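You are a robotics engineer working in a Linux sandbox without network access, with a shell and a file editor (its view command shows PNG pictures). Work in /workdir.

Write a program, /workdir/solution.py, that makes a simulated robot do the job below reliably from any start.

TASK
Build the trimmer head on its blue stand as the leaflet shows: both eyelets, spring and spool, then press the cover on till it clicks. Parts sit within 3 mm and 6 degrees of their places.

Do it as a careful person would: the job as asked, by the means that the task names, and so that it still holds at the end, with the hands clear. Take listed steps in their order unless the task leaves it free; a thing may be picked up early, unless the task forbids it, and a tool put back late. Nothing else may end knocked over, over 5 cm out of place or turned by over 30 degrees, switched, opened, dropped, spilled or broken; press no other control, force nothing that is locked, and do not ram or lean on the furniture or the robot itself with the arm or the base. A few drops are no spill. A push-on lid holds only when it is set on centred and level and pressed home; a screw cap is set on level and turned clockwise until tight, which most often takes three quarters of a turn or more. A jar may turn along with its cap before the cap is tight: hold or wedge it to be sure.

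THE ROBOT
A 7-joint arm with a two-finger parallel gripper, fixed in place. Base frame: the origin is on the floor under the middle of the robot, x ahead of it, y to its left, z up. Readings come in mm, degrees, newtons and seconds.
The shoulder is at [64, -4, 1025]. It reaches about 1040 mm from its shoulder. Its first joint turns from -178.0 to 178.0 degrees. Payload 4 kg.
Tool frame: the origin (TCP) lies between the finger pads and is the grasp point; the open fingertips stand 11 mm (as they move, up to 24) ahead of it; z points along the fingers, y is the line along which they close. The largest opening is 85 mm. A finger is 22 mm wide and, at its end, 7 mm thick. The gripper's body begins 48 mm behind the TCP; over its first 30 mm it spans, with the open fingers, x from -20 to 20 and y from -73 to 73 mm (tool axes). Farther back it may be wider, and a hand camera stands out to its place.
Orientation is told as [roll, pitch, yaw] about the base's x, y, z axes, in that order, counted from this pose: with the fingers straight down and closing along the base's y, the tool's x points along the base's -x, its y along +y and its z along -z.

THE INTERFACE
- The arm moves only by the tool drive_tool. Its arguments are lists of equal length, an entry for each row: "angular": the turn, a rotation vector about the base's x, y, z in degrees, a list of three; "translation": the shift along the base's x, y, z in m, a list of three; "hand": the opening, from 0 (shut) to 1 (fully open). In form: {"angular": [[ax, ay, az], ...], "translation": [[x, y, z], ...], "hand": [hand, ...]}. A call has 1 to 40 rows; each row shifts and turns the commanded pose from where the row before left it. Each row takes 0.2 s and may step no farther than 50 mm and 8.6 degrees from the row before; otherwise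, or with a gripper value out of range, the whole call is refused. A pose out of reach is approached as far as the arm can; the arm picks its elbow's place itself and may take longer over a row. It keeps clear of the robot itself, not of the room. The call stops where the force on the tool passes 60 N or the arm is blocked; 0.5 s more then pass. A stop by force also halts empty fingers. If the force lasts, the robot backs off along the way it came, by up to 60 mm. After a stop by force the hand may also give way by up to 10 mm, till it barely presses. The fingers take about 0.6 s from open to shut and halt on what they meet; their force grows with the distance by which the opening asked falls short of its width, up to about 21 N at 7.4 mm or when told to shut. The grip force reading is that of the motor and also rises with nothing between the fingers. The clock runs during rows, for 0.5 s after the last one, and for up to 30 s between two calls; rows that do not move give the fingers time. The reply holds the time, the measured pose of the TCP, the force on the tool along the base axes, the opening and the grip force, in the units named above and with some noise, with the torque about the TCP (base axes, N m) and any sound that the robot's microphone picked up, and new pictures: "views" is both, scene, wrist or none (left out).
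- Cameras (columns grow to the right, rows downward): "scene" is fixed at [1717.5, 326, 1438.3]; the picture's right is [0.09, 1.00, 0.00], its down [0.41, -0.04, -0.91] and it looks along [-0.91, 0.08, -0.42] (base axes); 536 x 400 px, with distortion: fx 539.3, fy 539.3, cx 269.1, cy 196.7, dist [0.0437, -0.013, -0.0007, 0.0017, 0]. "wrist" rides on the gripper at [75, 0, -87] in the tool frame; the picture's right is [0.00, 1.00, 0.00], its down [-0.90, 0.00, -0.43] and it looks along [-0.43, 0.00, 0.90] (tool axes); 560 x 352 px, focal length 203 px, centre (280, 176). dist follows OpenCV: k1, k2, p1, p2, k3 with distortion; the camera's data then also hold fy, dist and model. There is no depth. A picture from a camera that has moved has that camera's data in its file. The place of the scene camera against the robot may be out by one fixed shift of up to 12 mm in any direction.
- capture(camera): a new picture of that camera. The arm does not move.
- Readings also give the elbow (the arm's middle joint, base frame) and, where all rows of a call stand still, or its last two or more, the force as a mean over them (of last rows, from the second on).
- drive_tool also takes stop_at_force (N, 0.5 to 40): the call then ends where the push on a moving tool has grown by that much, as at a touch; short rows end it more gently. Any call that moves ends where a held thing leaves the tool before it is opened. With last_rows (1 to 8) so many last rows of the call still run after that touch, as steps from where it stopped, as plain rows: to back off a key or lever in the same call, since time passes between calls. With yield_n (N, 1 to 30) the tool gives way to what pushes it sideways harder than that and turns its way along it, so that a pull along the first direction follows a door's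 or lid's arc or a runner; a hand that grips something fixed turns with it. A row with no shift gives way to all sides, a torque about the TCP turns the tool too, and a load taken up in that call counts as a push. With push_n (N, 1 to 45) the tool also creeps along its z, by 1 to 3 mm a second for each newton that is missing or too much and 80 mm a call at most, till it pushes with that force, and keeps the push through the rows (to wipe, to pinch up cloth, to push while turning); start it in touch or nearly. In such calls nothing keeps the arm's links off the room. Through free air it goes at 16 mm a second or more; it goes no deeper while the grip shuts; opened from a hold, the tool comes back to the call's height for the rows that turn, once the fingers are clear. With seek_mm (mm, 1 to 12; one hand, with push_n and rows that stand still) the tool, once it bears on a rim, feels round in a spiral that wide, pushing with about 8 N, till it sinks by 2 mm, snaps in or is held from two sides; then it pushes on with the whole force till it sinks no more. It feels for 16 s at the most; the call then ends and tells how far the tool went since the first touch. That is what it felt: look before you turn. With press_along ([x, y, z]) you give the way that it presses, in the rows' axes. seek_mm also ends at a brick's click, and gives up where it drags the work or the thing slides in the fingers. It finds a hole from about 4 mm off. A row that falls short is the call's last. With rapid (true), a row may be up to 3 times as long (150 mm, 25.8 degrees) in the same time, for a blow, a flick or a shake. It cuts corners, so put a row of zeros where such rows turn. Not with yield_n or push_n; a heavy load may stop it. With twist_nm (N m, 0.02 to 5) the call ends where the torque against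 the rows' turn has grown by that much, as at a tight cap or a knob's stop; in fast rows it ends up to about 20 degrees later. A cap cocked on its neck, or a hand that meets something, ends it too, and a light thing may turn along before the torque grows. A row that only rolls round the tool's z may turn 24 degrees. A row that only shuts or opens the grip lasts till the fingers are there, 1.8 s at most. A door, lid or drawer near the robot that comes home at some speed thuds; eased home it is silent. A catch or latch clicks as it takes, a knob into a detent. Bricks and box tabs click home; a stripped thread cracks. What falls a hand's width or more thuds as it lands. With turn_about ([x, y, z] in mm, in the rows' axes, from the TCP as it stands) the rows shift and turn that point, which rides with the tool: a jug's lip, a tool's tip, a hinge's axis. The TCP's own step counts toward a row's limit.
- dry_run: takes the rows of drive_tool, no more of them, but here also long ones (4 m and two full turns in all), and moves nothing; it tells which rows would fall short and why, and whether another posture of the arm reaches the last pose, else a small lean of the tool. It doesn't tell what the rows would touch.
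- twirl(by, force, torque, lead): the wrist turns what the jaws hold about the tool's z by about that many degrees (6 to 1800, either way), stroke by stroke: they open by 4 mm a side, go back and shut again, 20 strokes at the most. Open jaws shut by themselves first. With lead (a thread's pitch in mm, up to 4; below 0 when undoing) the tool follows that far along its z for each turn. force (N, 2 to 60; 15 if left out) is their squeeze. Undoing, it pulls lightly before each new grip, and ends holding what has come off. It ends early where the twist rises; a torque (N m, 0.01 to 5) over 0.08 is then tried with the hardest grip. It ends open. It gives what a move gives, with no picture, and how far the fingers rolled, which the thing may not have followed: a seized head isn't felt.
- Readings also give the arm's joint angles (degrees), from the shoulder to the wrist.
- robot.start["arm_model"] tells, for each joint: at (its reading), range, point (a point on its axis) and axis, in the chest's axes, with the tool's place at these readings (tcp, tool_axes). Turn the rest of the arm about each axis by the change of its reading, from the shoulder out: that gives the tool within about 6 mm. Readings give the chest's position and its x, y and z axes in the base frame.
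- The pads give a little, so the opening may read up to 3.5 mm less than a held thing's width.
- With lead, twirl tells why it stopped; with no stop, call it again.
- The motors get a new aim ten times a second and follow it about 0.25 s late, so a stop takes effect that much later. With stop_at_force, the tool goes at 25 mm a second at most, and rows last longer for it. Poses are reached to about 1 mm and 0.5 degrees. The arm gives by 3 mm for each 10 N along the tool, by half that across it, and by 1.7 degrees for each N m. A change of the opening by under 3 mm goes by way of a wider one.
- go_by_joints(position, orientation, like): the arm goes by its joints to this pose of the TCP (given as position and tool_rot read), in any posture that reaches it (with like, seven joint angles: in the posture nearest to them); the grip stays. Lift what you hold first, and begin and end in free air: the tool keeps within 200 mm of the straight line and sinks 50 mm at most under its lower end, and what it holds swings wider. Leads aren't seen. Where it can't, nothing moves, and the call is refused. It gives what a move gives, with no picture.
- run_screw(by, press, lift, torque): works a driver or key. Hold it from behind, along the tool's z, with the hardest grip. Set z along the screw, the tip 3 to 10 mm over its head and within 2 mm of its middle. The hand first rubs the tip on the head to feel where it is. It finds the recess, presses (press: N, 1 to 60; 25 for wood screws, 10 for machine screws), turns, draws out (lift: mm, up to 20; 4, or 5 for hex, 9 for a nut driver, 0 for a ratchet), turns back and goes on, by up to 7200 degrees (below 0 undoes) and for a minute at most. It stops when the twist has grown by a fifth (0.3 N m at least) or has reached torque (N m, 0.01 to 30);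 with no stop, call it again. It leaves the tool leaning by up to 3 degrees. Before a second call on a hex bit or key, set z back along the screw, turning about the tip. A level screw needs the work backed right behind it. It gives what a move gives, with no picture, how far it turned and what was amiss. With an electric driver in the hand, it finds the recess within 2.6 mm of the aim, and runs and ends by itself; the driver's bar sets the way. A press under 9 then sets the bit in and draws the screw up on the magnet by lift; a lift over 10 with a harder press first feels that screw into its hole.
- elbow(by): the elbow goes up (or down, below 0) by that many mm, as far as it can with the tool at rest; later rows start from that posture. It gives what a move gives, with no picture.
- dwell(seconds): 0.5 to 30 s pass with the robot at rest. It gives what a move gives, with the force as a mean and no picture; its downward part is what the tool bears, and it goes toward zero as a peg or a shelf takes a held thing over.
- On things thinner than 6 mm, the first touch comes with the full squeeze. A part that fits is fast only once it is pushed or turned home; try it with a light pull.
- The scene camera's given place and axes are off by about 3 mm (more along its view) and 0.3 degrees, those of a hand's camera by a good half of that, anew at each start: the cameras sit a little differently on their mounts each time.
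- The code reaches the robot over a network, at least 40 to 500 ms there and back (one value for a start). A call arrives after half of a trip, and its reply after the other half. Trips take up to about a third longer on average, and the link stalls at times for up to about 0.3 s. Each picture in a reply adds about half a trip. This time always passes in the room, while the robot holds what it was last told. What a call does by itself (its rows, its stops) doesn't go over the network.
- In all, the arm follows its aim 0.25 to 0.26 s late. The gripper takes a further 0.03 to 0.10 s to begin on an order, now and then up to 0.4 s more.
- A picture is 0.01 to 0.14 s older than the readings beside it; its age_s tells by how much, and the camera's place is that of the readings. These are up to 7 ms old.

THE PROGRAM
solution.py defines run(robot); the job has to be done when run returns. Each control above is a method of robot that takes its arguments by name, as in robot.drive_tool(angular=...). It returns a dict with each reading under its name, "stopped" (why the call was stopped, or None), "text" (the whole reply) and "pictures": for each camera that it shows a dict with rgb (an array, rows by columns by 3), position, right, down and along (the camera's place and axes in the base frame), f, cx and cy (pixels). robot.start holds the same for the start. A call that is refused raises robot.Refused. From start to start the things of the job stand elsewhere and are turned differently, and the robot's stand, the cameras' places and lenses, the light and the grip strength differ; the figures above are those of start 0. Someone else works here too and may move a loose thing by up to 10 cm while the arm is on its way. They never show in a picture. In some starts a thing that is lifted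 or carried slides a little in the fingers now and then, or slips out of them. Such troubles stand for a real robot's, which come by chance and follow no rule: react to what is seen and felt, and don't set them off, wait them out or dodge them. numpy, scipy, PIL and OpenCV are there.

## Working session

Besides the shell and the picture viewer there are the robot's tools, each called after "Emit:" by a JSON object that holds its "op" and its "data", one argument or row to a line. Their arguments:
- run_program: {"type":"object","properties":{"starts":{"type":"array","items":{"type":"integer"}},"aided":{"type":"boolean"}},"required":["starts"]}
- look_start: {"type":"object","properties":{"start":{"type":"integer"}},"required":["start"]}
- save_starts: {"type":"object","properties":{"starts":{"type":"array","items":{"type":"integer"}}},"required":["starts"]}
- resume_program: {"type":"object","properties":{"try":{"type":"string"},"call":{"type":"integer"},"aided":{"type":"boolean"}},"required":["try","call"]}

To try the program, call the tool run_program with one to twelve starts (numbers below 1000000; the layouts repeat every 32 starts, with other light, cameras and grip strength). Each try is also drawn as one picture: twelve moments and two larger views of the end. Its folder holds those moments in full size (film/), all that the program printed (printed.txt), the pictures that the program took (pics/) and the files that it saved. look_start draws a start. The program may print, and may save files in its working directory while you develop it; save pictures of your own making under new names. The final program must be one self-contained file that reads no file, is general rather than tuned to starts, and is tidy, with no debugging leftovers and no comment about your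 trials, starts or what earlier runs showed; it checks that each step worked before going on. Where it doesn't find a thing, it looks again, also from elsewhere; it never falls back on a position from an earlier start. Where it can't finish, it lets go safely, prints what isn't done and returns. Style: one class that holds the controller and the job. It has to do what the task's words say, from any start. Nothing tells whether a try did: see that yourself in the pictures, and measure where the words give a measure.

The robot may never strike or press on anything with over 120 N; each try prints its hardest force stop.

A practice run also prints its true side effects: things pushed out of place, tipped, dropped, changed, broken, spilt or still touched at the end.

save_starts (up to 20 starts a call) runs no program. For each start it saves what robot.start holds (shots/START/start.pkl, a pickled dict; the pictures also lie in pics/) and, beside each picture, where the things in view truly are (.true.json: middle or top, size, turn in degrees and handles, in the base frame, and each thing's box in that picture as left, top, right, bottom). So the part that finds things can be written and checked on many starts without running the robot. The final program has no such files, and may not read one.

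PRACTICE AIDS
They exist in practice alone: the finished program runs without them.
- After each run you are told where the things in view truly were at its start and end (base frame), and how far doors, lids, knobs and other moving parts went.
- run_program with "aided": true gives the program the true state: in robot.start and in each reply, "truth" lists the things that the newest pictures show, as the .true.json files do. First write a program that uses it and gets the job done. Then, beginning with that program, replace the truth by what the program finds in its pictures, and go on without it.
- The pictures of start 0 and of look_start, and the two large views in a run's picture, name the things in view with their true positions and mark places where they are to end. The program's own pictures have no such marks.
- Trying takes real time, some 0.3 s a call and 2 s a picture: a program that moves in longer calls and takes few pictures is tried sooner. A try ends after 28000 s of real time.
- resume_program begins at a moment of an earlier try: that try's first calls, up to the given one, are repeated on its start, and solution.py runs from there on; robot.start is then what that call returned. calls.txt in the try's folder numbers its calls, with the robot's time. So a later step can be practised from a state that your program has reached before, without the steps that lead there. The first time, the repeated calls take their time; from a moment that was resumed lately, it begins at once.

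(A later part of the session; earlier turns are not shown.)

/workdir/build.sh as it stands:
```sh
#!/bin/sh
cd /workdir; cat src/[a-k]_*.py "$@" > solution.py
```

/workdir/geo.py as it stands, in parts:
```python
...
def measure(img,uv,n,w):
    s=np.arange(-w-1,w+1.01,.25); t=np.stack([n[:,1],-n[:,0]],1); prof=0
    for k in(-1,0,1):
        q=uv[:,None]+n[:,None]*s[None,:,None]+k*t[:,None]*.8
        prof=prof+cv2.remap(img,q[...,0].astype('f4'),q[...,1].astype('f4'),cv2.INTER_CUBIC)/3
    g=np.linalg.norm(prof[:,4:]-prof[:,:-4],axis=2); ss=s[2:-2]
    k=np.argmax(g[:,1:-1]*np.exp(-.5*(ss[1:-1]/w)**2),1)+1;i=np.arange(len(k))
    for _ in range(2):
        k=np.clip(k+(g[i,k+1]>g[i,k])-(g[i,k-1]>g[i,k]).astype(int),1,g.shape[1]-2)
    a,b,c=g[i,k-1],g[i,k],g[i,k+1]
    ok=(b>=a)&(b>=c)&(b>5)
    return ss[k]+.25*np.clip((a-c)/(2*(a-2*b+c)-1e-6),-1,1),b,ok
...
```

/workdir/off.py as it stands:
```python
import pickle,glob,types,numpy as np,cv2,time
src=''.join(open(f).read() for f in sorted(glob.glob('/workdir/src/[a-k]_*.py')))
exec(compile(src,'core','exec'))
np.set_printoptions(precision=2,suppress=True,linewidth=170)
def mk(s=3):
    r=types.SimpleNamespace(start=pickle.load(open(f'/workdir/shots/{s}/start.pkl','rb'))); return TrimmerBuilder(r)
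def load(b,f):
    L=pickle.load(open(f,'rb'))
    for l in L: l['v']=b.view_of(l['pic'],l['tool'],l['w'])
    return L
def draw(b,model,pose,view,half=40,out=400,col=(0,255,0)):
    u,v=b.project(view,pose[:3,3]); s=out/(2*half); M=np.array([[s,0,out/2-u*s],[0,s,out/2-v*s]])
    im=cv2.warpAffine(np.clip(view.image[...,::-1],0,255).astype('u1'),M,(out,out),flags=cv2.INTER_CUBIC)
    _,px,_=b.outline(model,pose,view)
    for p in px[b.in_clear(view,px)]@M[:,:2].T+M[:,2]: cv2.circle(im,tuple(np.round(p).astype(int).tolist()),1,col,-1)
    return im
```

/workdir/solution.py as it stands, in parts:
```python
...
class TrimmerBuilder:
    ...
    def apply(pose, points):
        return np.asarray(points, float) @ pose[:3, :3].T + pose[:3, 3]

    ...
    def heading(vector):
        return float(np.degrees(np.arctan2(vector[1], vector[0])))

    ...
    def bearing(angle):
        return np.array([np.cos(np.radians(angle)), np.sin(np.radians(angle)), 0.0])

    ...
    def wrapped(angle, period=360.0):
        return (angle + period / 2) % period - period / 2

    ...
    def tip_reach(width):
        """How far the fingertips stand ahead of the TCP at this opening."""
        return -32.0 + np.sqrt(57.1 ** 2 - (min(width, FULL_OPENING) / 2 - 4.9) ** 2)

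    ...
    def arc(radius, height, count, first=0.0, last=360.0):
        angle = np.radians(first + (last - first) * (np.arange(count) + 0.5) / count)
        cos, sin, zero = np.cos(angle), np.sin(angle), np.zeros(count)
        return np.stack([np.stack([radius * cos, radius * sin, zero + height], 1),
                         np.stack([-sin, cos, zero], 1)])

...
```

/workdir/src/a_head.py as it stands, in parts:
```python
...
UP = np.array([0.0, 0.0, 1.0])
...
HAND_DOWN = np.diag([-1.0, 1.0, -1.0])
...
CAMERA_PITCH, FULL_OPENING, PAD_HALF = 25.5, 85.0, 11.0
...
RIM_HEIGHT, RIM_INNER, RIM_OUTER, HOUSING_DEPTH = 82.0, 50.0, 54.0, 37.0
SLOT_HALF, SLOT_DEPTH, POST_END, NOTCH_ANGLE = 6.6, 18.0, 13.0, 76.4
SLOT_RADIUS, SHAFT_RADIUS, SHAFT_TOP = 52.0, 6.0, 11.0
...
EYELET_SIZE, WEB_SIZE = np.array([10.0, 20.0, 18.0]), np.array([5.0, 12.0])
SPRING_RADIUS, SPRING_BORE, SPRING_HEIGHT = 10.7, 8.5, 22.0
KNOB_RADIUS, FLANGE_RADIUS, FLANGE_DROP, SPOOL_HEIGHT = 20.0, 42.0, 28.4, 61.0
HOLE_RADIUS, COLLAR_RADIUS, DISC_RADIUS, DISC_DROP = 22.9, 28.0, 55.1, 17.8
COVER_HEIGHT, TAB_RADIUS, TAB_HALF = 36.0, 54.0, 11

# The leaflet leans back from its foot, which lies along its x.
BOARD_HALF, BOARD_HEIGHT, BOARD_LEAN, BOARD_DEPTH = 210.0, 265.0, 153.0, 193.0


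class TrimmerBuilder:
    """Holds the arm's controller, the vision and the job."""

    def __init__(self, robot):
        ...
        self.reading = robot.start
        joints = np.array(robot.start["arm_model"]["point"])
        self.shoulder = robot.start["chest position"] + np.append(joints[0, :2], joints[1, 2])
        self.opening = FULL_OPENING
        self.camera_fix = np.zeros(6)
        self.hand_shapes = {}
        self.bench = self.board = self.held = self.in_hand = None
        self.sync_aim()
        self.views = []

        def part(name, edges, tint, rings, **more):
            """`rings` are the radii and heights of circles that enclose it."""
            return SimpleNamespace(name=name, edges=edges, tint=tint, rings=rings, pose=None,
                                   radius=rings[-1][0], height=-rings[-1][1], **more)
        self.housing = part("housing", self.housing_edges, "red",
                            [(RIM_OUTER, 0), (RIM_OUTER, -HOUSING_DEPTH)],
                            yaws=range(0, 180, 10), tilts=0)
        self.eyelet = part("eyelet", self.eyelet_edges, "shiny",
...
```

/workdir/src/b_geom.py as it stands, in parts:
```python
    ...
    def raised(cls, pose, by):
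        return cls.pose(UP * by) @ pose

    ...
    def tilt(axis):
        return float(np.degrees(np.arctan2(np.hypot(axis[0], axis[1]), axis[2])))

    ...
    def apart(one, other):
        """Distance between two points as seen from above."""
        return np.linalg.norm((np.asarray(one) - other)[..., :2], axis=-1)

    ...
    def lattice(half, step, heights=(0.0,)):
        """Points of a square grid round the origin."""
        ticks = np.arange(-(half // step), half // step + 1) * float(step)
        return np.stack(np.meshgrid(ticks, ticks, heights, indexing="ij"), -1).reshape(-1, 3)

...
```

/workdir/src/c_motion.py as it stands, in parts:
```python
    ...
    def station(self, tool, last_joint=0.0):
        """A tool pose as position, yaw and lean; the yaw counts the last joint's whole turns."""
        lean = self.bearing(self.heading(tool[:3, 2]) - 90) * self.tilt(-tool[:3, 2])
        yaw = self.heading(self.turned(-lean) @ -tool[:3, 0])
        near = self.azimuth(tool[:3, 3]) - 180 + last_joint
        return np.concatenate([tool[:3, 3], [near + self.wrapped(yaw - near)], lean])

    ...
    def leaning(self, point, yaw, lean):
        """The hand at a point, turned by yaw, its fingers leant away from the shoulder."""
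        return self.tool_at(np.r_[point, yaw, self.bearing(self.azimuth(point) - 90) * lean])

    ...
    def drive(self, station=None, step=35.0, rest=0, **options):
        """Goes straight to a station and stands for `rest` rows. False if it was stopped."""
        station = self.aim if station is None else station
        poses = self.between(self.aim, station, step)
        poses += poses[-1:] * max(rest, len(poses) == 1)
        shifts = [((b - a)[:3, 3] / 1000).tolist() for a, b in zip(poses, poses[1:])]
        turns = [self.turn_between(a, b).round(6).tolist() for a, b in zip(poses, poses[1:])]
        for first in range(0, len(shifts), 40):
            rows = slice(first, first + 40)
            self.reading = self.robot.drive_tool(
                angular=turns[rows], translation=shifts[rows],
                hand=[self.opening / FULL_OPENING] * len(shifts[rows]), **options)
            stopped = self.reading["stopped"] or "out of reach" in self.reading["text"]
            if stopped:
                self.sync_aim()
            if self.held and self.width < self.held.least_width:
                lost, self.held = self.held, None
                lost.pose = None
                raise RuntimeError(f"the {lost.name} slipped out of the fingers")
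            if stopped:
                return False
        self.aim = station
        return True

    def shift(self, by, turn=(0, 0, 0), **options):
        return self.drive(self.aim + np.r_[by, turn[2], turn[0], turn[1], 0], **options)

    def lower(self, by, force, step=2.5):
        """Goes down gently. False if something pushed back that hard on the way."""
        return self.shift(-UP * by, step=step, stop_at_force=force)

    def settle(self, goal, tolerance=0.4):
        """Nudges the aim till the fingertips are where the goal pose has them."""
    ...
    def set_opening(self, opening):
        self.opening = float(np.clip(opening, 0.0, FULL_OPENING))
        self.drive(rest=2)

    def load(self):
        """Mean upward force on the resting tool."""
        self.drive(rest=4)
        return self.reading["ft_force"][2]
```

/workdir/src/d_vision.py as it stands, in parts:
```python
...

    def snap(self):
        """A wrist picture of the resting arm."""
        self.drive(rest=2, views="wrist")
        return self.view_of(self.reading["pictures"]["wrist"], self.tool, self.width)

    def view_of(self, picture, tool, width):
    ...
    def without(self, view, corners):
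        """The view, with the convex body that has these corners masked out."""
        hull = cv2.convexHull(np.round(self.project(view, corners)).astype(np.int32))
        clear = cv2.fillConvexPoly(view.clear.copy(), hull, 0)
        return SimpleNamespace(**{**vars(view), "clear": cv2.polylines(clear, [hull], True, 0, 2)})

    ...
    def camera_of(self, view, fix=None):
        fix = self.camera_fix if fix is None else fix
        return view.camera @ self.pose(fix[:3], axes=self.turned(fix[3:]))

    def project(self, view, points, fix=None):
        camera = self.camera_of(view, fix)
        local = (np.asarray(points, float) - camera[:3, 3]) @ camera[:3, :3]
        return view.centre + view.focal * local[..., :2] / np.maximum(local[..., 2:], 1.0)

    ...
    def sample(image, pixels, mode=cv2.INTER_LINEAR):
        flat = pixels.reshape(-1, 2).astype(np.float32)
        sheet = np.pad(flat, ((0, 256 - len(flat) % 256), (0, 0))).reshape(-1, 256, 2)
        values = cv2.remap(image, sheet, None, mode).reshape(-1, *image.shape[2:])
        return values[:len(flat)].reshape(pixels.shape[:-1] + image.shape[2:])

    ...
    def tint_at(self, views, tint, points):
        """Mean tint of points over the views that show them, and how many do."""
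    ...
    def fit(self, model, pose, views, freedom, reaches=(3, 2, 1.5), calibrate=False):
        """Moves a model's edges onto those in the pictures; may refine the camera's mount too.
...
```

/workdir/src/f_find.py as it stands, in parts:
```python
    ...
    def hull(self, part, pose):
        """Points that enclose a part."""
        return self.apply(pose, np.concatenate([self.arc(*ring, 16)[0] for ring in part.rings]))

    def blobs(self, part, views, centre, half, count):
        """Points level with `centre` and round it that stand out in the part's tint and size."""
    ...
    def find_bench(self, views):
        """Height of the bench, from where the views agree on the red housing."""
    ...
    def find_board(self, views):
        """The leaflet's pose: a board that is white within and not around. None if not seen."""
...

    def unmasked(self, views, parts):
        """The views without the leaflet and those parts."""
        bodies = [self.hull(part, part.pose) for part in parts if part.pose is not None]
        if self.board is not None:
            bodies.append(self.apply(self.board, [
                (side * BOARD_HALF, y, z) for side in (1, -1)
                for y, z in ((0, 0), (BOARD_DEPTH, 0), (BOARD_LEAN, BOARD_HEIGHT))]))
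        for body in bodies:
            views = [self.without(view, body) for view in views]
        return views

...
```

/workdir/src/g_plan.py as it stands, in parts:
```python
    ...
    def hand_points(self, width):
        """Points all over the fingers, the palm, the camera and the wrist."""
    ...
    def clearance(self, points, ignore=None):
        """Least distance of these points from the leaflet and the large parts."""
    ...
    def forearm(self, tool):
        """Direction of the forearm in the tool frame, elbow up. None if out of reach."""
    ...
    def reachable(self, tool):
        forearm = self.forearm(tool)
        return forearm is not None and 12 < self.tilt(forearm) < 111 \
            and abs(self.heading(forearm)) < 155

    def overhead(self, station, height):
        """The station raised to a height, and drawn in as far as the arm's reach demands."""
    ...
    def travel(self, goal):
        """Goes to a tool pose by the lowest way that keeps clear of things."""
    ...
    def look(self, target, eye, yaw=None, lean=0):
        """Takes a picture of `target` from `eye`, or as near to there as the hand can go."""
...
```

```bash
cd /workdir && python - <<'E'
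s=open('src/a_head.py').read()
a=s.index('        def part(name')
s=s[:a]+'''        self.housing = self.part(
            "housing", self.housing_edges, "red", [(RIM_OUTER, 0), (RIM_OUTER, -HOUSING_DEPTH)],
            yaws=range(0, 180, 6), freedom=[3, 3, 0, 0, 0, 4])
        self.eyelet = self.part(
            "eyelet", self.eyelet_edges, "shiny", [(11.2, 0), (11.2, -EYELET_SIZE[2])],
            yaws=range(0, 180, 10), freedom=[2, 2, 2, 0, 0, 5], width=EYELET_SIZE[0], grip=11,
            turns=(0, 180), entry=SLOT_DEPTH,
            nudges=[self.pose((x, y, 0)) for x, y in
                    ((0, 0), (0, 1), (0, -1), (0.8, 0), (-0.8, 0), (0, 2.2), (0, -2.2))])
        around = [self.pose()] + [self.pose(self.bearing(a) * 2.5) for a in (0, 180, 90, 270)]
        self.spring = self.part(
            "spring", self.spring_edges, "shiny",
            [(SPRING_RADIUS, 0), (SPRING_RADIUS, -SPRING_HEIGHT)],
            yaws=[0], freedom=[2, 2, 2, 0, 0, 0], width=2 * SPRING_RADIUS, grip=16,
            turns=range(0, 360, 15), entry=HOUSING_DEPTH + SHAFT_TOP, nudges=around)
        self.spool = self.part(
            "spool", self.spool_edges, "pale",
            [(KNOB_RADIUS + 1.5, 0), (FLANGE_RADIUS, -FLANGE_DROP), (FLANGE_RADIUS, -SPOOL_HEIGHT)],
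            yaws=[0], freedom=[3, 3, 4, 3, 3, 0], width=2 * KNOB_RADIUS + 2, grip=23,
            turns=range(0, 360, 15), entry=SPOOL_HEIGHT + SHAFT_TOP - SPOOL_SEAT, nudges=around)
        self.cover = self.part(
            "cover", self.cover_edges, "yellow",
            [(COLLAR_RADIUS, 0), (DISC_RADIUS, 3 - DISC_DROP), (DISC_RADIUS, -COVER_HEIGHT)],
            yaws=[0], freedom=[3, 3, 6, 6, 6, 0], width=2 * COLLAR_RADIUS + 1, grip=12,
            turns=(0, 180), entry=SPOOL_SEAT,
            nudges=[self.pose(yaw=yaw) for yaw in (0, 3.5, -3.5, 7, -7, 10.5, -10.5)])

    @staticmethod
    def part(name, edges, tint, rings, **traits):
        """What is known of a part.

        rings: radii and heights of circles that enclose it. yaws: turns that look different.
        freedom: how far a first guess may be off. width, grip: how wide and deep it is held.
        turns: the turns at which it fits. entry: how far over its seat it begins to engage.
        nudges: where to try it, one after the other.
        """
        return SimpleNamespace(name=name, edges=edges, tint=tint, rings=rings,
                               radius=rings[-1][0], height=-rings[-1][1], small=rings[-1][0] < 20,
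                               pose=None, seat=None, views=[], ruled_out=[], **traits)
'''
s=s.replace('''COVER_HEIGHT, TAB_RADIUS, TAB_HALF = 36.0, 54.0, 11
''','''COVER_HEIGHT, TAB_RADIUS, TAB_HALF = 36.0, 54.0, 11
SPOOL_SEAT, COVER_SEAT = 28.5, 21.0
''').replace('''BOARD_HALF, BOARD_HEIGHT, BOARD_LEAN, BOARD_DEPTH = 210.0, 265.0, 153.0, 193.0
''','''BOARD_HALF, BOARD_HEIGHT, BOARD_LEAN, BOARD_DEPTH = 210.0, 265.0, 153.0, 193.0

# Other things on the bench are low; a part is lifted over them before it is carried.
CLUTTER_HEIGHT, LIFT = 26.0, 38.0
''').replace("        self.views = []\n","        self.views, self.surveys, self.blocked = [], 0, []\n        self.picked_at = None\n")
open('src/a_head.py','w').write(s)
s=open('src/c_motion.py').read()
s=s.replace('''self.width < self.held.least_width:
                lost, self.held = self.held, None
                lost.pose = None
''','''self.width < 0.6 * self.held.width:
                lost, self.held = self.held, None
                lost.pose = self.pose(np.append(self.tool[:2, 3], self.bench + lost.height))
''')
open('src/c_motion.py','w').write(s)
s=open('src/d_vision.py').read()
s=s.replace('''    def snap(self):
        """A wrist picture of the resting arm."""
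        self.drive(rest=2, views="wrist")
        return self.view_of(self.reading["pictures"]["wrist"], self.tool, self.width)
''','''    def snap(self, with_load=False):
        """A wrist picture of the resting arm; what it holds is masked out unless asked for."""
        self.drive(rest=2, views="wrist")
        view = self.view_of(self.reading["pictures"]["wrist"], self.tool, self.width)
        if self.held and not with_load:
            return self.without(view, self.hull(self.held, self.tool @ self.in_hand))
        return view
''')
open('src/d_vision.py','w').write(s)
s=open('src/f_find.py').read()
a=s.index('    def unmasked')
s=s[:a]+'''    def masked(self, views, but=None):
        """The views without the leaflet and the large parts, all but one."""
        bodies = [self.hull(part, part.pose) for part in (self.housing, self.spool, self.cover)
                  if part.pose is not None and part is not but and part is not self.held]
        if self.board is not None:
            bodies.append(self.apply(self.board, [
                (side * BOARD_HALF, y, z) for side in (1, -1)
                for y, z in ((0, 0), (BOARD_DEPTH, 0), (BOARD_LEAN, BOARD_HEIGHT))]))
        for body in bodies:
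            views = [self.without(view, body) for view in views]
        return views

    def guesses(self, part, views, centre, half):
        """Poses round `centre` at which the views may show the part, the likeliest first."""
        views = self.masked(views, but=part)
        top = self.bench + (RIM_HEIGHT if part is self.housing else part.height + 2)
        level = np.append(centre[:2], top - part.height / 3)
        shifts = self.lattice(6, 1.5) if part.small else self.lattice(12, 3, (-4, 0, 4, 8))
        found = []
        for point, merit in self.blobs(part, views, level, half, 3 if part is self.housing else 16):
            poses = [self.pose(np.append(point[:2], top), yaw) for yaw in part.yaws]
            pose, score = self.search(part.edges, poses, shifts, views)
            if part.small:
                found.append((pose, score + merit / 2 - self.apart(point, centre) / 1500))
            elif score > 0.4:
                found.append((pose, score))
        return [pose for pose, _ in sorted(found, key=lambda guess: -guess[1])]

    def middle(self):
        """The middle of the large parts."""
        return np.mean([part.pose[:3, 3] for part in (self.housing, self.spool, self.cover)
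                        if part.pose is not None], 0)

    def survey(self):
        """Looks over the bench from high up, wider each time, and places the large things."""
        self.surveys += 1
        fan = np.arange(-15.0, 86, 25) if self.surveys == 1 \\
            else np.arange(-50.0, 100, 25) + 9 * (self.surveys % 3)
        if self.azimuth(self.tool[:3, 3]) > fan.mean():
            fan = fan[::-1]
        views = []
        for azimuth in fan:
            goal = self.leaning(self.shoulder + self.bearing(azimuth) * 480 + UP * 100,
                                azimuth - 180, 25)
            if self.bench is None:
                self.drive(self.overhead(self.aim, goal[2, 3]))
                self.drive(self.station(goal))
            else:
                self.travel(goal)
            views.append(self.snap())
        if self.bench is None:
            self.bench = self.find_bench(views)
        if self.board is None:
            self.board = self.find_board(views)
        loose = [part for part in (self.housing, self.cover, self.spool) if part.seat is None]
        for part in loose:
            part.pose = None
        for part in loose:
            part.pose = next(iter(self.guesses(part, views, self.shoulder, 1000)), None)
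        if self.housing.pose is None:
            raise RuntimeError("the housing is not in sight")
        self.views = []
        for part in (self.eyelet, self.spring):
            part.ruled_out = []

    def look_round(self, centre, outs, asides, height):
        """Pictures from a grid of places over a point, outward from the shoulder and sideways."""
        azimuth, views = self.azimuth(centre), []
        for row, aside in enumerate(asides):
            for out in outs[::-1 if row % 2 else 1]:
                spot = np.append(centre[:2], self.bench) \\
                    + self.bearing(azimuth) * out + self.bearing(azimuth + 90) * aside
                spot -= self.bearing(self.azimuth(spot)) * max(0, self.apart(spot, self.shoulder) - 840)
                try:
                    views.append(self.look(spot, spot + UP * height, self.azimuth(spot) - 180, 12))
                except RuntimeError as setback:
                    if self.reading["stopped"] or len(outs) == 1:
                        raise setback
        return views

    def inspect(self, part, guess):
        """Looks closely where the part is thought to be, and keeps its pose if it is there."""
        centre = guess[:3, 3]
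        out = self.bearing(self.azimuth(centre))
        views = [self.look(centre, centre + UP * 135 + out * (0 if part.small else 25))]
        shifts = self.lattice(9, 1) if part.small else self.lattice(16, 2)
        pose, score = self.search(part.edges, [guess @ self.pose(yaw=self.wrapped(yaw, 180))
                                               for yaw in part.yaws],
                                  shifts, self.sight(part, views))
        if score < 0.3:
            return False
        if not part.small:
            views.append(self.look(centre, centre + UP * 135 - self.tool[:3, 0] * -75))
        pose = self.fit(part.edges, pose, self.sight(part, views), part.freedom, (4, 3, 2, 1.5))
        if self.support(part.edges, pose, self.sight(part, views)) < 0.62:
            return False
        part.pose, part.views = pose, views
        if part is self.housing:
            self.follow_housing(pose)
        return True

    def sight(self, part, views):
        """The views without whatever large thing hides this part."""
        for other in (self.housing, self.spool, self.cover):
            if other is not part and other is not self.held and other.pose is not None \\
                    and other.pose[2, 3] > self.bench + (RIM_HEIGHT if part is self.housing
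                                                         else part.height) + 8:
                views = [self.without(view, self.hull(other, other.pose)) for view in views]
        return views

    def follow_housing(self, pose):
        self.housing.pose = pose
        for part in (self.spool, self.cover):
            if part.seat is not None:
                part.pose = pose @ part.seat

    def inspect_guesses(self, part, views, centre, half, count):
        fresh = [pose for pose in self.guesses(part, views, centre, half)
                 if all(self.apart(pose[:3, 3], place) > 12 for place in part.ruled_out)]
        for pose in fresh[:count]:
            if part.small:
                part.ruled_out.append(pose[:3, 3])
            if self.apart(pose[:3, 3], self.shoulder) < 930 and self.inspect(part, pose):
                return True
        return False

    def find(self, part):
        """Looks for a part where it last was, then round there, then over the whole bench."""
        if part.pose is not None:
            last = part.pose
            if self.inspect(part, last):
                return
            part.ruled_out = []
            views = self.look_round(last[:3, 3], (-60, 60), (-50, 50), 230 + part.height)
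            if self.inspect_guesses(part, views, last[:3, 3], 200, 4):
                return
            self.survey()
        for _ in range(3):
            if part.small:
                offset = 40 * (self.surveys % 3 - 1)
                self.views = self.views or self.look_round(
                    self.middle(), np.array([-190, -65, 65, 190]) + offset,
                    (130 + offset, offset - 130), 240)
                if self.inspect_guesses(part, self.views, self.middle(), 450, 9):
                    return
            elif part.pose is not None and self.inspect(part, part.pose):
                return
            self.survey()
        raise LookupError(f"the {part.name} is nowhere to be seen")

    def calibrate(self):
        """Refines the camera's mount and the bench's height from views of the housing."""
        housing = self.housing
        self.find(housing)
        centre, views = housing.pose[:3, 3], list(housing.views)
        for turn, lean, back in ((135, 0, 35), (135, 24, 75), (45, 0, 35),
                                 (-45, 0, 35), (-135, 0, 35), (-135, 24, 75)):
            yaw = self.azimuth(centre) - 180 + turn
            views.append(self.look(centre, centre + UP * 140 - self.bearing(yaw) * back, yaw, lean))
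        pose = self.fit(housing.edges, housing.pose, views, [3, 3, 6, 0, 0, 3],
                        (6, 4, 3, 2, 1.5), calibrate=True)
        if min(self.support(housing.edges, pose, [view]) for view in views) < 0.5:
            self.camera_fix = np.zeros(6)
            raise RuntimeError("the views of the housing do not agree")
        housing.pose, self.bench = pose, pose[2, 3] - RIM_HEIGHT

    def tab_turn(self, pose, views):
        """How far the cover's tabs are turned from the y of its pose, and how plain they are."""
        total, count = np.zeros(720), np.zeros(720)
        for view, drop in product(views, (25, 27, 29)):
            points = self.arc(TAB_RADIUS, -drop, 720, 89.75, 449.75)[0]
            way = self.apply(np.linalg.inv(pose), self.camera_of(view)[:3, 3]) - points
            facing = (way[:, :2] * points[:, :2]).sum(1) / TAB_RADIUS > 0.3 * way[:, 2]
            yellow, seen = self.tint_at([view], "yellow", self.apply(pose, points))
            total, count = total + yellow * seen * facing, count + seen * facing
        total, count = total.reshape(2, 360).sum(0), count.reshape(2, 360).sum(0)
        angles = np.arange(360) / 2
        off = abs(self.wrapped(angles[:, None] - angles, 180))

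        def mean(window):
            return window @ total / np.maximum(window @ count, 30)
        merits = mean(off <= TAB_HALF) - mean((off > TAB_HALF) & (off < 2 * TAB_HALF))
        return self.wrapped(angles[merits.argmax()], 180), merits.max()

    def find_tabs(self):
        """Turns the cover's pose so that its tabs lie on its y, from views under its edge."""
        cover, views = self.cover, []
        centre = cover.pose[:3, 3]

        def look_from(angle):
            side = self.bearing(angle)
            views.append(self.look(centre + side * TAB_RADIUS - UP * 27,
                                   centre + side * 150 + UP * 115))
        near = self.azimuth(centre) + 180
        for angle in (-60, 0, 60):
            look_from(near + angle)
        turn, _ = self.tab_turn(cover.pose, self.sight(cover, views))
        look_from(near + self.wrapped(self.heading(cover.pose[:3, 1]) + turn - near, 180))
        pose = self.fit(cover.edges, cover.pose, cover.views + self.sight(cover, views), cover.freedom)
        turn, merit = self.tab_turn(pose, self.sight(cover, views))
        if merit < 0.25:
            raise RuntimeError("the cover's tabs are not in sight")
        cover.pose = pose @ self.pose(yaw=turn)
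'''
s=s.replace("centre + UP * 135 - self.tool[:3, 0] * -75","centre + UP * 135 + self.tool[:3, 0] * 75")
open('src/f_find.py','w').write(s)
E
cat > src/h_handle.py <<'E'

    # -------------------------------------------------------- handling parts

    def grip_of(self, part, turn, slant):
        """A way to hold a part: the tool in its frame, slanted about the line of closing."""
        width = part.width
        if part is self.eyelet:
            width = abs(self.bearing(turn + 90)) @ EYELET_SIZE
        axes = self.turned(UP * turn) @ HAND_DOWN @ self.turned([0, slant, 0])
        depth = part.grip - PAD_HALF * abs(axes[2, 0]) * 0.85
        return SimpleNamespace(
            tool=self.pose(-UP * depth - axes[:, 2] * self.tip_reach(width), axes=axes),
            width=width, opening=round(width + (15 if part.small else 22)),
            mounts=part is not self.eyelet or (slant == 0 and turn % 180 == 90))

    def clutter(self, part, tool, opening):
        """How much edge the part's pictures show where the open fingertips will come down."""
        spots = [(x, side * (opening / 2 + y), self.tip_reach(opening))
                 for x in range(-12, 13, 3) for y in (0, 4, 8) for side in (1, -1)]
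        pixels = self.project(part.views[0], self.apply(tool, spots))
        return np.linalg.norm(self.sample(part.views[0].grain, pixels), axis=1).mean()

    def plan_grip(self, part, seat):
        """The best way to take the part where it stands, fit for mounting it if there is one."""
        best = None, np.inf
        for turn, slant in product(range(0, 360, 15), (0, 8, 16, 24, 32, 40, -10, -20)):
            grip = self.grip_of(part, turn, slant)
            tool = part.pose @ grip.tool
            if not (self.reachable(tool) and self.reachable(self.raised(tool, LIFT))):
                continue
            points = self.apply(tool, self.hand_points(grip.opening))
            room = min(self.clearance(points + UP * rise, ignore=part) for rise in (0, LIFT))
            if room < 3 or points[:, 2].min() < self.bench + 3:
                continue
            cost = abs(slant) / 10 + max(0, 15 - room) / 4 \
                + abs(self.heading(self.forearm(tool))) / 200
            cost += 30 * sum(self.apart(tool[:3, 3], other[:3, 3]) < 25
                             and abs(tool[:3, 1] @ other[:3, 1]) > 0.9 for other in self.blocked)
            if part.small:
                cost += 5 * self.clutter(part, tool, grip.opening)
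            if not grip.mounts:
                cost += 15 + abs(self.wrapped(turn, 90)) / 20
            if part is self.cover and cost < best[1]:
                cost += self.plan_seat(part, seat, np.linalg.inv(grip.tool))[1]
            if cost < best[1]:
                best = grip, cost
        if best[0] is None:
            raise RuntimeError(f"the hand cannot get at the {part.name}")
        return best[0]

    def plan_seat(self, part, seat, in_hand):
        """The seat, turned the way that suits the hand best, and the cost of that way."""
        best = None, np.inf
        for turn in part.turns:
            turned = seat @ self.pose(yaw=turn)
            tool = self.housing.pose @ turned @ np.linalg.inv(in_hand)
            if self.reachable(tool) and self.reachable(self.raised(tool, part.entry + 14)):
                points = self.apply(tool, self.hand_points(round(part.width + 12)))
                room = min(self.clearance(points + UP * rise, None if part is self.spring
                                          else self.housing) for rise in (0, 30, 60))
                cost = max(0, 25 - room) ** 2 / 100 + abs(self.heading(self.forearm(tool))) / 200
                if room > -3 and cost < best[1]:
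                    best = turned, cost
        return best

    def take(self, part, grip):
        """Takes a last look from just above, grips the part and lifts it."""
        self.set_opening(grip.opening)
        self.travel(self.raised(part.pose @ grip.tool, LIFT))
        last = self.sight(part, [self.snap()])
        pose = self.fit(part.edges, part.pose, part.views + last, part.freedom)
        if self.support(part.edges, pose, last) < 0.45:
            raise RuntimeError(f"the {part.name} is no longer where it was")
        part.pose, goal = pose, pose @ grip.tool
        self.settle(self.raised(goal, part.grip + 4), 0.8)
        self.lower(part.grip + 4, 5, step=3)
        short = self.tool[2, 3] - goal[2, 3]
        if short > 0.4 * part.grip:
            self.blocked.append(goal)
            self.shift(UP * (LIFT - short))
            raise RuntimeError(f"the fingers met something beside the {part.name}")
        self.settle(self.raised(goal, short + 0.5 if self.reading["stopped"] else 0))
        self.set_opening(0)
        if not grip.width - 4.5 < self.width < grip.width + 3 and grip.mounts \
                or self.width < 0.6 * part.width:
            self.set_opening(grip.opening)
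            self.shift(UP * LIFT)
            raise RuntimeError(f"the fingers did not close on the {part.name}")
        self.held, self.picked_at = part, self.tool
        self.in_hand = np.linalg.inv(self.tool) @ pose
        self.in_hand[1, 3] = 0
        self.shift(UP * LIFT, step=15)

    def release(self):
        """Lets go where the part stands and draws the fingers up from it."""
        part, self.held = self.held, None
        part.pose = self.tool @ self.in_hand
        self.set_opening(self.width + (10 if part.small else 16))
        self.drive(self.overhead(self.aim, self.aim[2] + part.grip + 12), step=15)

    def set_down(self, goal):
        """Stands the held part on the bench or the tray, with the tool at about this pose."""
        self.travel(self.raised(goal, LIFT))
        self.shift(-UP * (LIFT - 18))
        self.lower(30, 3, step=2)
        self.release()

    def free_spot(self, near):
        """A flat, empty place on the tray, well within reach and confirmed by a close look."""
        views = self.views or self.look_round(self.middle(), (-90, 40), (70, -70), 240)
        points = np.append(self.middle()[:2], self.bench + 4) + self.lattice(300, 3)
        side = round(len(points) ** 0.5)

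        def flat_radius(views):
            views = self.masked(views)
            for view in views:
                view.tints["edge"] = np.linalg.norm(view.grain, axis=2)
            flat = (self.tint_at(views, "blue", points)[0] > 0.25) \
                & (self.tint_at(views, "edge", points)[0] < 0.3) \
                & (self.apart(points, self.housing.pose[:3, 3]) > 100)
            return 3 * cv2.distanceTransform(np.uint8(flat).reshape(side, side), cv2.DIST_L2, 3).ravel()
        merits = np.minimum(flat_radius(views), 35) - self.apart(points, near) / 100
        for part in (self.housing, self.spool, self.cover):
            merits -= np.maximum(0, part.radius + 65 - self.apart(points, part.pose[:3, 3])) / 3
        merits[self.apart(points, self.shoulder) > 685] = -np.inf
        for _ in range(5):
            best = merits.argmax()
            spot = points[best]
            if flat_radius([self.look(spot, spot + UP * 170)])[best] > 20:
                return spot
            merits[self.apart(points, spot) < 30] = -np.inf
        raise RuntimeError("there is no free place on the tray")

    def move_aside(self, part, grip):
        """Stands a part that cannot be held rightly where it is on a free place."""
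        spot = self.free_spot(part.pose[:3, 3]) + UP * part.height
        self.take(part, grip)
        goals = [self.pose(spot, yaw) @ np.linalg.inv(self.in_hand) for yaw in range(0, 360, 15)]
        goals = [goal for goal in goals
                 if self.reachable(goal) and self.reachable(self.raised(goal, LIFT))]
        if not goals:
            raise RuntimeError("the free place is out of reach")
        self.set_down(max(goals, key=lambda goal: min(
            25, self.clearance(self.apply(goal, self.hand_points(grip.opening))))
            - abs(self.heading(self.forearm(goal))) / 30))
        part.pose = self.pose(part.pose[:3, 3], self.heading(part.pose[:3, 0]))

    def check_hover(self, part):
        """Measures the part anew in the fingers. False if the housing is not where it was."""
        view = self.snap(with_load=True)
        pose = self.tool @ self.in_hand
        freedom = [0, 2, 2, 3, 0, 0] if part is self.eyelet else [2, 2, 2, 3, 3, 0]
        seen = self.fit(part.edges, pose, [view], freedom, (4, 3, 2, 1.5))
        if not part.small and self.support(part.edges, seen, [view]) > 0.6:
            pose, self.in_hand = seen, np.linalg.inv(self.tool) @ seen
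        views = self.sight(self.housing, [self.without(view, self.hull(part, pose))])
        return self.support(self.housing.edges, self.housing.pose, views) > 0.4

    def insert(self, part, seat):
        """Carries the held part over its seat and lowers it in, trying anew where it sticks."""
        def goal(rise, nudge=np.eye(4)):
            return self.raised(self.housing.pose @ seat @ nudge, rise) @ np.linalg.inv(self.in_hand)

        def gap():
            return self.tool[2, 3] - goal(0)[2, 3]

        for _ in range(3):
            seat, _ = self.plan_seat(part, seat, self.in_hand)
            if seat is None:
                raise RuntimeError("the housing is out of the hand's reach")
            self.travel(goal(part.entry + 12))
            self.settle(goal(part.entry + 12), 1.5)
            if self.check_hover(part):
                break
            self.find(self.housing)
        else:
            raise RuntimeError("the housing is not where it was")
        rise = part.entry + 3
        for nudge in part.nudges:
            self.settle(goal(rise, nudge), 0.3 if part is self.eyelet else 0.6)
            self.lower(gap() + 3, 4, step=1.5 if part is self.eyelet else 2.5)
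            if 1.5 < gap() < part.entry - 1 and part.small:
                self.lower(gap() + 4, 10, step=2)
            if gap() < 4:
                self.release()
                return
            rise = min(part.entry, gap()) + 3
            self.shift(UP * (rise - gap()), step=5)
        self.shift(UP * (part.entry + 12 - gap()), step=10)
        raise RuntimeError(f"the {part.name} does not go in")
E
cat > src/i_job.py <<'E'

    # --------------------------------------------------------------- the job

    def is_seated(self, part, seat):
        """Whether fresh pictures of the housing show the part on its seat."""
        self.find(self.housing)
        target, views = self.housing.pose @ seat, self.housing.views
        pose = self.fit(part.edges, target, views, [1.5, 1.5, 3, 3, 3, 3 * (part is self.eyelet)])
        off = np.linalg.inv(target) @ pose
        return self.support(part.edges, pose, views) > 0.6 \
            and np.linalg.norm(off[:3, 3]) < 3.5 and self.tilt(off[:3, 2]) < 5

    def fetch(self, part, seat):
        """Finds the part and takes it so that it can be mounted."""
        for _ in range(4):
            self.find(part)
            if part is self.cover:
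                self.find_tabs()
            grip = self.plan_grip(part, seat)
            if grip.mounts:
                self.take(part, grip)
                return
            self.move_aside(part, grip)
        raise RuntimeError(f"the {part.name} cannot be held rightly")

    def mount(self, part, seat):
        if not self.is_seated(part, seat):
            self.fetch(part, seat)
            self.insert(part, seat)
            part.seat, part.pose = seat, None if part.small else part.pose
            if not self.is_seated(part, seat):
                part.seat = None
                raise RuntimeError(f"the {part.name} is not on its seat")
        part.seat = seat

    def press_cover(self):
        """Presses on both sides of the cover's collar till the tabs click."""
        seat, _ = self.plan_seat(self.cover, self.cover.seat, np.linalg.inv(self.pose(axes=HAND_DOWN)))
        self.set_opening(72)
        touch = self.housing.pose @ seat @ self.pose(UP * (self.tip_reach(72) - 14), axes=HAND_DOWN)
        self.travel(self.raised(touch, 30))
        self.settle(self.raised(touch, 6))
        self.lower(12, 4)
        for _ in range(14):
            self.shift(-UP * 1.5, rest=3)
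            self.say('press')
            if "click" in self.reading["text"] or self.reading["ft_force"][2] > 50:
                break
        self.shift(UP * 40)
        self.is_seated(self.cover, self.cover.seat)

    def let_go(self):
        """Puts what is held back where it came from, and clears the hand."""
        try:
            if self.held:
                self.set_down(self.picked_at)
        except RuntimeError as setback:
            print(f"While putting the part back, {setback}.")

    def attempt(self, step, *details):
        """Does a step, over again after a setback."""
        for _ in range(7):
            try:
                return step(*details)
            except RuntimeError as setback:
                print(f"Setback: {setback}.")
                self.let_go()
        raise LookupError("too many setbacks")

    def build(self):
        steps = [("first eyelet", self.mount, self.eyelet, self.pose((SLOT_RADIUS, 0, 0))),
                 ("second eyelet", self.mount, self.eyelet, self.pose((-SLOT_RADIUS, 0, 0))),
                 ("spring", self.mount, self.spring, self.pose(UP * (SPRING_HEIGHT - HOUSING_DEPTH))),
                 ("spool", self.mount, self.spool, self.pose(UP * SPOOL_SEAT)),
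                 ("cover", self.mount, self.cover, self.pose(UP * COVER_SEAT)),
                 ("pressing the cover home", self.press_cover)]
        try:
            self.attempt(self.survey)
            self.attempt(self.calibrate)
            while steps:
                self.attempt(*steps[0][1:])
                print(f"Done: {steps.pop(0)[0]}.")
        except LookupError as reason:
            print(f"Giving up: {reason}. Not done: {', '.join(step[0] for step in steps)}.")
            self.let_go()
        self.drive(self.overhead(self.aim, self.aim[2] + 60))
E
cat > src/dev.py <<'E'


import pickle, time, traceback
np.set_printoptions(precision=1, suppress=True, linewidth=200)
class Dev(TrimmerBuilder):
    def __init__(s,robot):
        s.log=[]; s.stack=[]; s.T={}; s.calls=0; s.maxf=0
        super().__init__(robot)
    def snap(s,*a,**k):
        v=super().snap(*a,**k)
        s.log.append(dict(name='/'.join(s.stack[-3:]),pic={k:v for k,v in s.reading['pictures']['wrist'].items()},tool=s.tool,w=s.width,fix=s.camera_fix.copy(),t=s.reading['clock'],truth=s.reading.get('truth'),
            held=s.held and s.held.name,in_hand=s.in_hand,bench=s.bench,board=s.board,poses={p.name:p.pose for p in(s.housing,s.eyelet,s.spring,s.spool,s.cover)}))
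        return v
    def save(s):
        for l in s.log: l['pic']['rgb']=cv2.imencode('.jpg',l['pic']['rgb'],[cv2.IMWRITE_JPEG_QUALITY,98,cv2.IMWRITE_JPEG_SAMPLING_FACTOR,cv2.IMWRITE_JPEG_SAMPLING_FACTOR_444])[1]
        pickle.dump(s.log,open('log.pkl','wb'))
    def p(s,*a): print(' '*len(s.stack)+'#%d c%d'%(len(s.log)-1,s.calls),*a)
    def extra(s):
        l=s.reading; return ' | '.join(x for x in l['text'].split('\n') if x.split(':')[0] not in('clock','position','tool_rot','ft_force','torque','gripper_width','finger_force','joint angles','elbow','chest position','chest axes','mean force','truth') and not x.startswith(('joints allow','picture','wrist')))[:160]
    def say(s,t=''):
        l=s.reading; s.p(t,np.array(l['position']),'F',l['ft_force'],'w',l['gripper_width'],s.extra())
    def drive(s,*a,**k):
        s.calls+=1
        try: r=super().drive(*a,**k)
        except RuntimeError: s.say('LOST'); raise
        e=s.tool[:3,3]-s.aim[:3]
        if not r or 'sound' in s.reading['text'] or 'click' in s.reading['text']: s.say('stop' if not r else 'heard')
        elif np.linalg.norm(e)>7 and np.linalg.norm(s.reading['ft_force'])<4: s.say('OFF %s j %s'%(e,s.reading['joint angles']))
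        return r
    def err(s,name,pose):
        T=[t for t in (s.reading.get('truth') or []) if name.replace('housing','stand') in t['name'] and 'centre' in t]
        o='%s y%.1f t%.1f'%(pose[:3,3],s.heading(pose[:3,0]),s.tilt(pose[:3,2]))
        if T:
            mid=s.apply(pose,-UP*dict(housing=36,eyelet=9,spring=11,spool=30.5,cover=18)[name]); t=min(T,key=lambda t:np.linalg.norm(t['centre']-mid))
            o+=' ERR %s yaw %.1f tilt%s'%(mid-t['centre'],s.wrapped(s.heading(pose[:3,0])-t['yaw'],180),t['tilt'])
        return o
    def support(s,model,pose,views):
        r=super().support(model,pose,views); n=model.__name__[:-6]
        if n!='board' and s.stack[-1]!='calibrate': s.p(s.stack[-1],n,'sup %.2f'%r,s.err(n,pose))
        return r
    def search(s,model,*a):
        r=super().search(model,*a)
        if s.stack[-1]=='inspect': s.p('search',model.__name__[:-6],'%.2f'%r[1],r[0][:3,3])
        return r
    def tab_turn(s,*a):
        r=super().tab_turn(*a); s.p('tabs %.1f %.2f'%r); return r
    def release(s):
        s.p('release',s.err(s.held.name,s.tool@s.in_hand),'F',s.reading['ft_force'],'rel',s.apply(np.linalg.inv(s.housing.pose)@s.tool,s.in_hand[:3,3])); super().release()
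def traced(n):
    f=getattr(Dev,n)
    def g(s,*a,**k):
        s.stack.append(n)
        if n=='take': s.p('take',a[0].name,'slant %.0f'%s.tilt(-a[1].tool[:3,2]),'turn %.0f'%s.heading(-a[1].tool[:3,0]),a[1].mounts,s.err(a[0].name,a[0].pose))
        if n in('survey','look_round','move_aside','insert','set_down'): s.p(n)
        try: r=f(s,*a,**k)
        finally: s.stack.pop()
        if n=='calibrate': s.p('cal',s.camera_fix,s.err('housing',s.housing.pose),'board',s.board is not None,'j',s.reading['joint angles'])
        if n=='take': s.p('held w',s.width,s.in_hand[:3,3])
        if n=='is_seated': s.p('seated',a[0].name,r)
        return r
    setattr(Dev,n,g)
for n in 'survey look_round inspect calibrate find_tabs take set_down free_spot move_aside check_hover insert is_seated press_cover find_board'.split(): traced(n)
def run(robot):
    b=Dev(robot); t=time.time()
    import io,contextlib
    f=io.StringIO()
    try:
        with contextlib.redirect_stdout(f): b.build()
    finally:
        b.save(); open('trace.txt','w').write(f.getvalue())
        print(' '.join(l for l in f.getvalue().split('\n') if l[:1].isupper() and not l.startswith('Done')), 'done',f.getvalue().count('Done:'),'calls',b.calls,'pics',len(b.log),'real %.0f'%(time.time()-t))
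E
python - <<'E'
s=open('/workdir/off.py').read()
s=s.replace("    for l in L: l['v']=","    for l in L:\n        if l['pic']['rgb'].ndim<3: l['pic']['rgb']=cv2.imdecode(l['pic']['rgb'],1)\n    for l in L: l['v']=")
open('/workdir/off.py','w').write(s)
E
./build.sh src/dev.py && python -c "import ast;ast.parse(open('solution.py').read())" && python -m pyflakes solution.py 2>&1 | head
```

```text
python3.13: No module named pyflakes
```

Emit:
{"op": "run_program", "data": {
  "starts": [1,2],
  "aided": true
}}

```text
start 1: the program ran to its end; ended at 99 s after 52 calls; force stops 0; side effects: none; picture: runs/011_start1/film.png
truly, at the start (base frame, mm): trimmer head stand middle [370.0, 366.0, 846.0], turned 34.0 degrees; line eyelet middle [530.0, 100.0, 809.0], turned -83.0 degrees; line eyelet middle [622.0, 70.0, 813.0], turned 40.0 degrees; feed spring middle [424.0, 215.0, 811.0], turned 103.0 degrees; line spool middle [530.0, 225.0, 835.0], turned -35.0 degrees; head cover middle [735.0, 159.0, 822.0], turned 107.0 degrees; blue head parts tray middle [604.0, 202.0, 810.0], turned -45.0 degrees; filing kit lid middle [657.0, 441.0, 826.0], turned to -0.0 degrees (shut 0.0, open 120.0); filing kit pack middle [657.0, 441.0, 808.0], turned -47.0 degrees; file handle middle [643.0, 486.0, 814.0], turned -48.0 degrees
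truly, at the end (base frame, mm): trimmer head stand middle [370.0, 366.0, 846.0], turned 34.0 degrees; line eyelet middle [530.0, 100.0, 809.0], turned -83.0 degrees; line eyelet middle [622.0, 70.0, 813.0], turned 40.0 degrees; feed spring middle [424.0, 215.0, 811.0], turned 103.0 degrees; line spool middle [530.0, 225.0, 835.0], turned -35.0 degrees; head cover middle [735.0, 159.0, 822.0], turned 107.0 degrees; blue head parts tray middle [604.0, 202.0, 810.0], turned -45.0 degrees
truly, parts that move: filing kit lid turns from 0 (shut) to 120 (open) degrees: -0 at the start, -0 to -0 on the way, -0 at the end; left guide roller turns from -36000 (shut) to 36000 (open) degrees: -36000 at the start, -36000 to -36000 on the way, -36000 at the end; right guide roller turns from -36000 (shut) to 36000 (open) degrees: -36000 at the start, -36000 to -36000 on the way, -36000 at the end
Giving up: list index out of range. Not done: first eyelet, second eyelet, spring, spool, cover, pressing the cover home. done 0 calls 52 pics 23 real 106

start 2: the program ran to its end; ended at 108 s after 52 calls; force stops 0; side effects: none; picture: runs/011_start2/film.png
truly, at the start (base frame, mm): trimmer head stand middle [454.0, 398.0, 846.0], turned -139.0 degrees; line eyelet middle [520.0, 481.0, 809.0], turned 75.0 degrees; line eyelet middle [728.0, 293.0, 809.0], turned -66.0 degrees; feed spring middle [630.0, 201.0, 815.0], turned 71.0 degrees; line spool middle [612.0, 290.0, 835.0], turned -47.0 degrees; head cover middle [720.0, 170.0, 824.0], turned -47.0 degrees; trimmer head leaflet middle [245.0, 668.0, 933.0], turned -47.0 degrees; blue head parts tray middle [649.0, 214.0, 810.0], turned -47.0 degrees
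truly, at the end (base frame, mm): trimmer head stand middle [454.0, 398.0, 846.0], turned -139.0 degrees; line eyelet middle [520.0, 481.0, 809.0], turned 75.0 degrees; line eyelet middle [728.0, 293.0, 809.0], turned -66.0 degrees; feed spring middle [630.0, 201.0, 815.0], turned 71.0 degrees; line spool middle [612.0, 290.0, 835.0], turned -47.0 degrees; head cover middle [720.0, 170.0, 824.0], turned -47.0 degrees; blue head parts tray middle [649.0, 214.0, 810.0], turned -47.0 degrees
truly, parts that move: filing kit lid turns from 0 (shut) to 120 (open) degrees: -0 at the start, -0 to -0 on the way, -0 at the end; left guide roller turns from -36000 (shut) to 36000 (open) degrees: -36000 at the start, -36000 to -36000 on the way, -36000 at the end; right guide roller turns from -36000 (shut) to 36000 (open) degrees: -36000 at the start, -36000 to -36000 on the way, -36000 at the end
Giving up: list index out of range. Not done: first eyelet, second eyelet, spring, spool, cover, pressing the cover home. done 0 calls 52 pics 23 real 112
```

```bash
cd /workdir && cat runs/011_start1/trace.txt && sed -i "s/s.stack=\[\]/s.stack=['top']/" src/dev.py && python - <<'E'
s=open('src/i_job.py').read()
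a=s.index('    def attempt')
s=s[:a]+'''    def attempt(self, step, *details):
        """Does a step, over again after a setback. False if it never works."""
        for _ in range(7):
            try:
                step(*details)
                return True
            except (RuntimeError, self.robot.Refused) as setback:
                print(f"Setback: {setback}.")
                self.let_go()
        return False

    def build(self):
        steps = [("looking over the bench", self.survey),
                 ("measuring the housing", self.calibrate),
                 ("first eyelet", self.mount, self.eyelet, self.pose((SLOT_RADIUS, 0, 0))),
                 ("second eyelet", self.mount, self.eyelet, self.pose((-SLOT_RADIUS, 0, 0))),
                 ("spring", self.mount, self.spring, self.pose(UP * (SPRING_HEIGHT - HOUSING_DEPTH))),
                 ("spool", self.mount, self.spool, self.pose(UP * SPOOL_SEAT)),
                 ("cover", self.mount, self.cover, self.pose(UP * COVER_SEAT)),
                 ("pressing the cover home", self.press_cover)]
        while steps and self.attempt(*steps[0][1:]):
            print(f"Done: {steps.pop(0)[0]}.")
        if steps:
            print(f"Not done: {', '.join(step[0] for step in steps)}.")
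        self.drive(self.overhead(self.aim, self.aim[2] + 60))
'''
open('src/i_job.py','w').write(s)
s=open('src/f_find.py').read()
s=s.replace('raise LookupError','raise RuntimeError').replace('''        for _ in range(3):
            if part.small:
                offset''','''        for _ in range(2):
            if part.small:
                offset''')
open('src/f_find.py','w').write(s)
s=open('src/dev.py').read()
s=s.replace("def traced(n):","""    def attempt(s,*a):
        s.fails=getattr(s,'fails',0)
        return super().attempt(*a)
    def let_go(s):
        s.fails+=1
        if s.fails>MAXFAIL: raise SystemError('too many')
        super().let_go()
MAXFAIL=3
def traced(n):""")
open('src/dev.py','w').write(s)
E
./build.sh src/dev.py
```

```text
 #-1 c0 survey
  #5 c17 search housing 0.63 [368.1 364.1 881.4]
  #6 c19 inspect housing sup 0.62 [369.  363.7 881.4] y34.2 t0.0 ERR [-1.  -2.3 -0.6] yaw 0.2 tilt0
#12 c31 cal [-0.8 -2.2 -1.3 -0.2  0.  -0.1] [370.9 364.8 881.9] y34.1 t0.0 ERR [ 0.9 -1.2 -0.1] yaw 0.1 tilt0 board True j [74.9, 19.1, 31.1, 108.3, -15.1, 32.2, -121.3]
  #13 c33 search housing 0.87 [370.9 364.8 881.9]
  #14 c35 inspect housing sup 0.92 [370.8 364.8 881.9] y34.1 t0.0 ERR [ 0.8 -1.2 -0.1] yaw 0.1 tilt0
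 #14 c35 is_seated eyelet sup 0.45 [413.5 393.4 885.8] y33.7 t1.0 ERR [-116.6  293.5   67.8] yaw -63.3 tilt0
#14 c35 seated eyelet False
 #14 c35 look_round
Giving up: list index out of range. Not done: first eyelet, second eyelet, spring, spool, cover, pressing the cover home.
```

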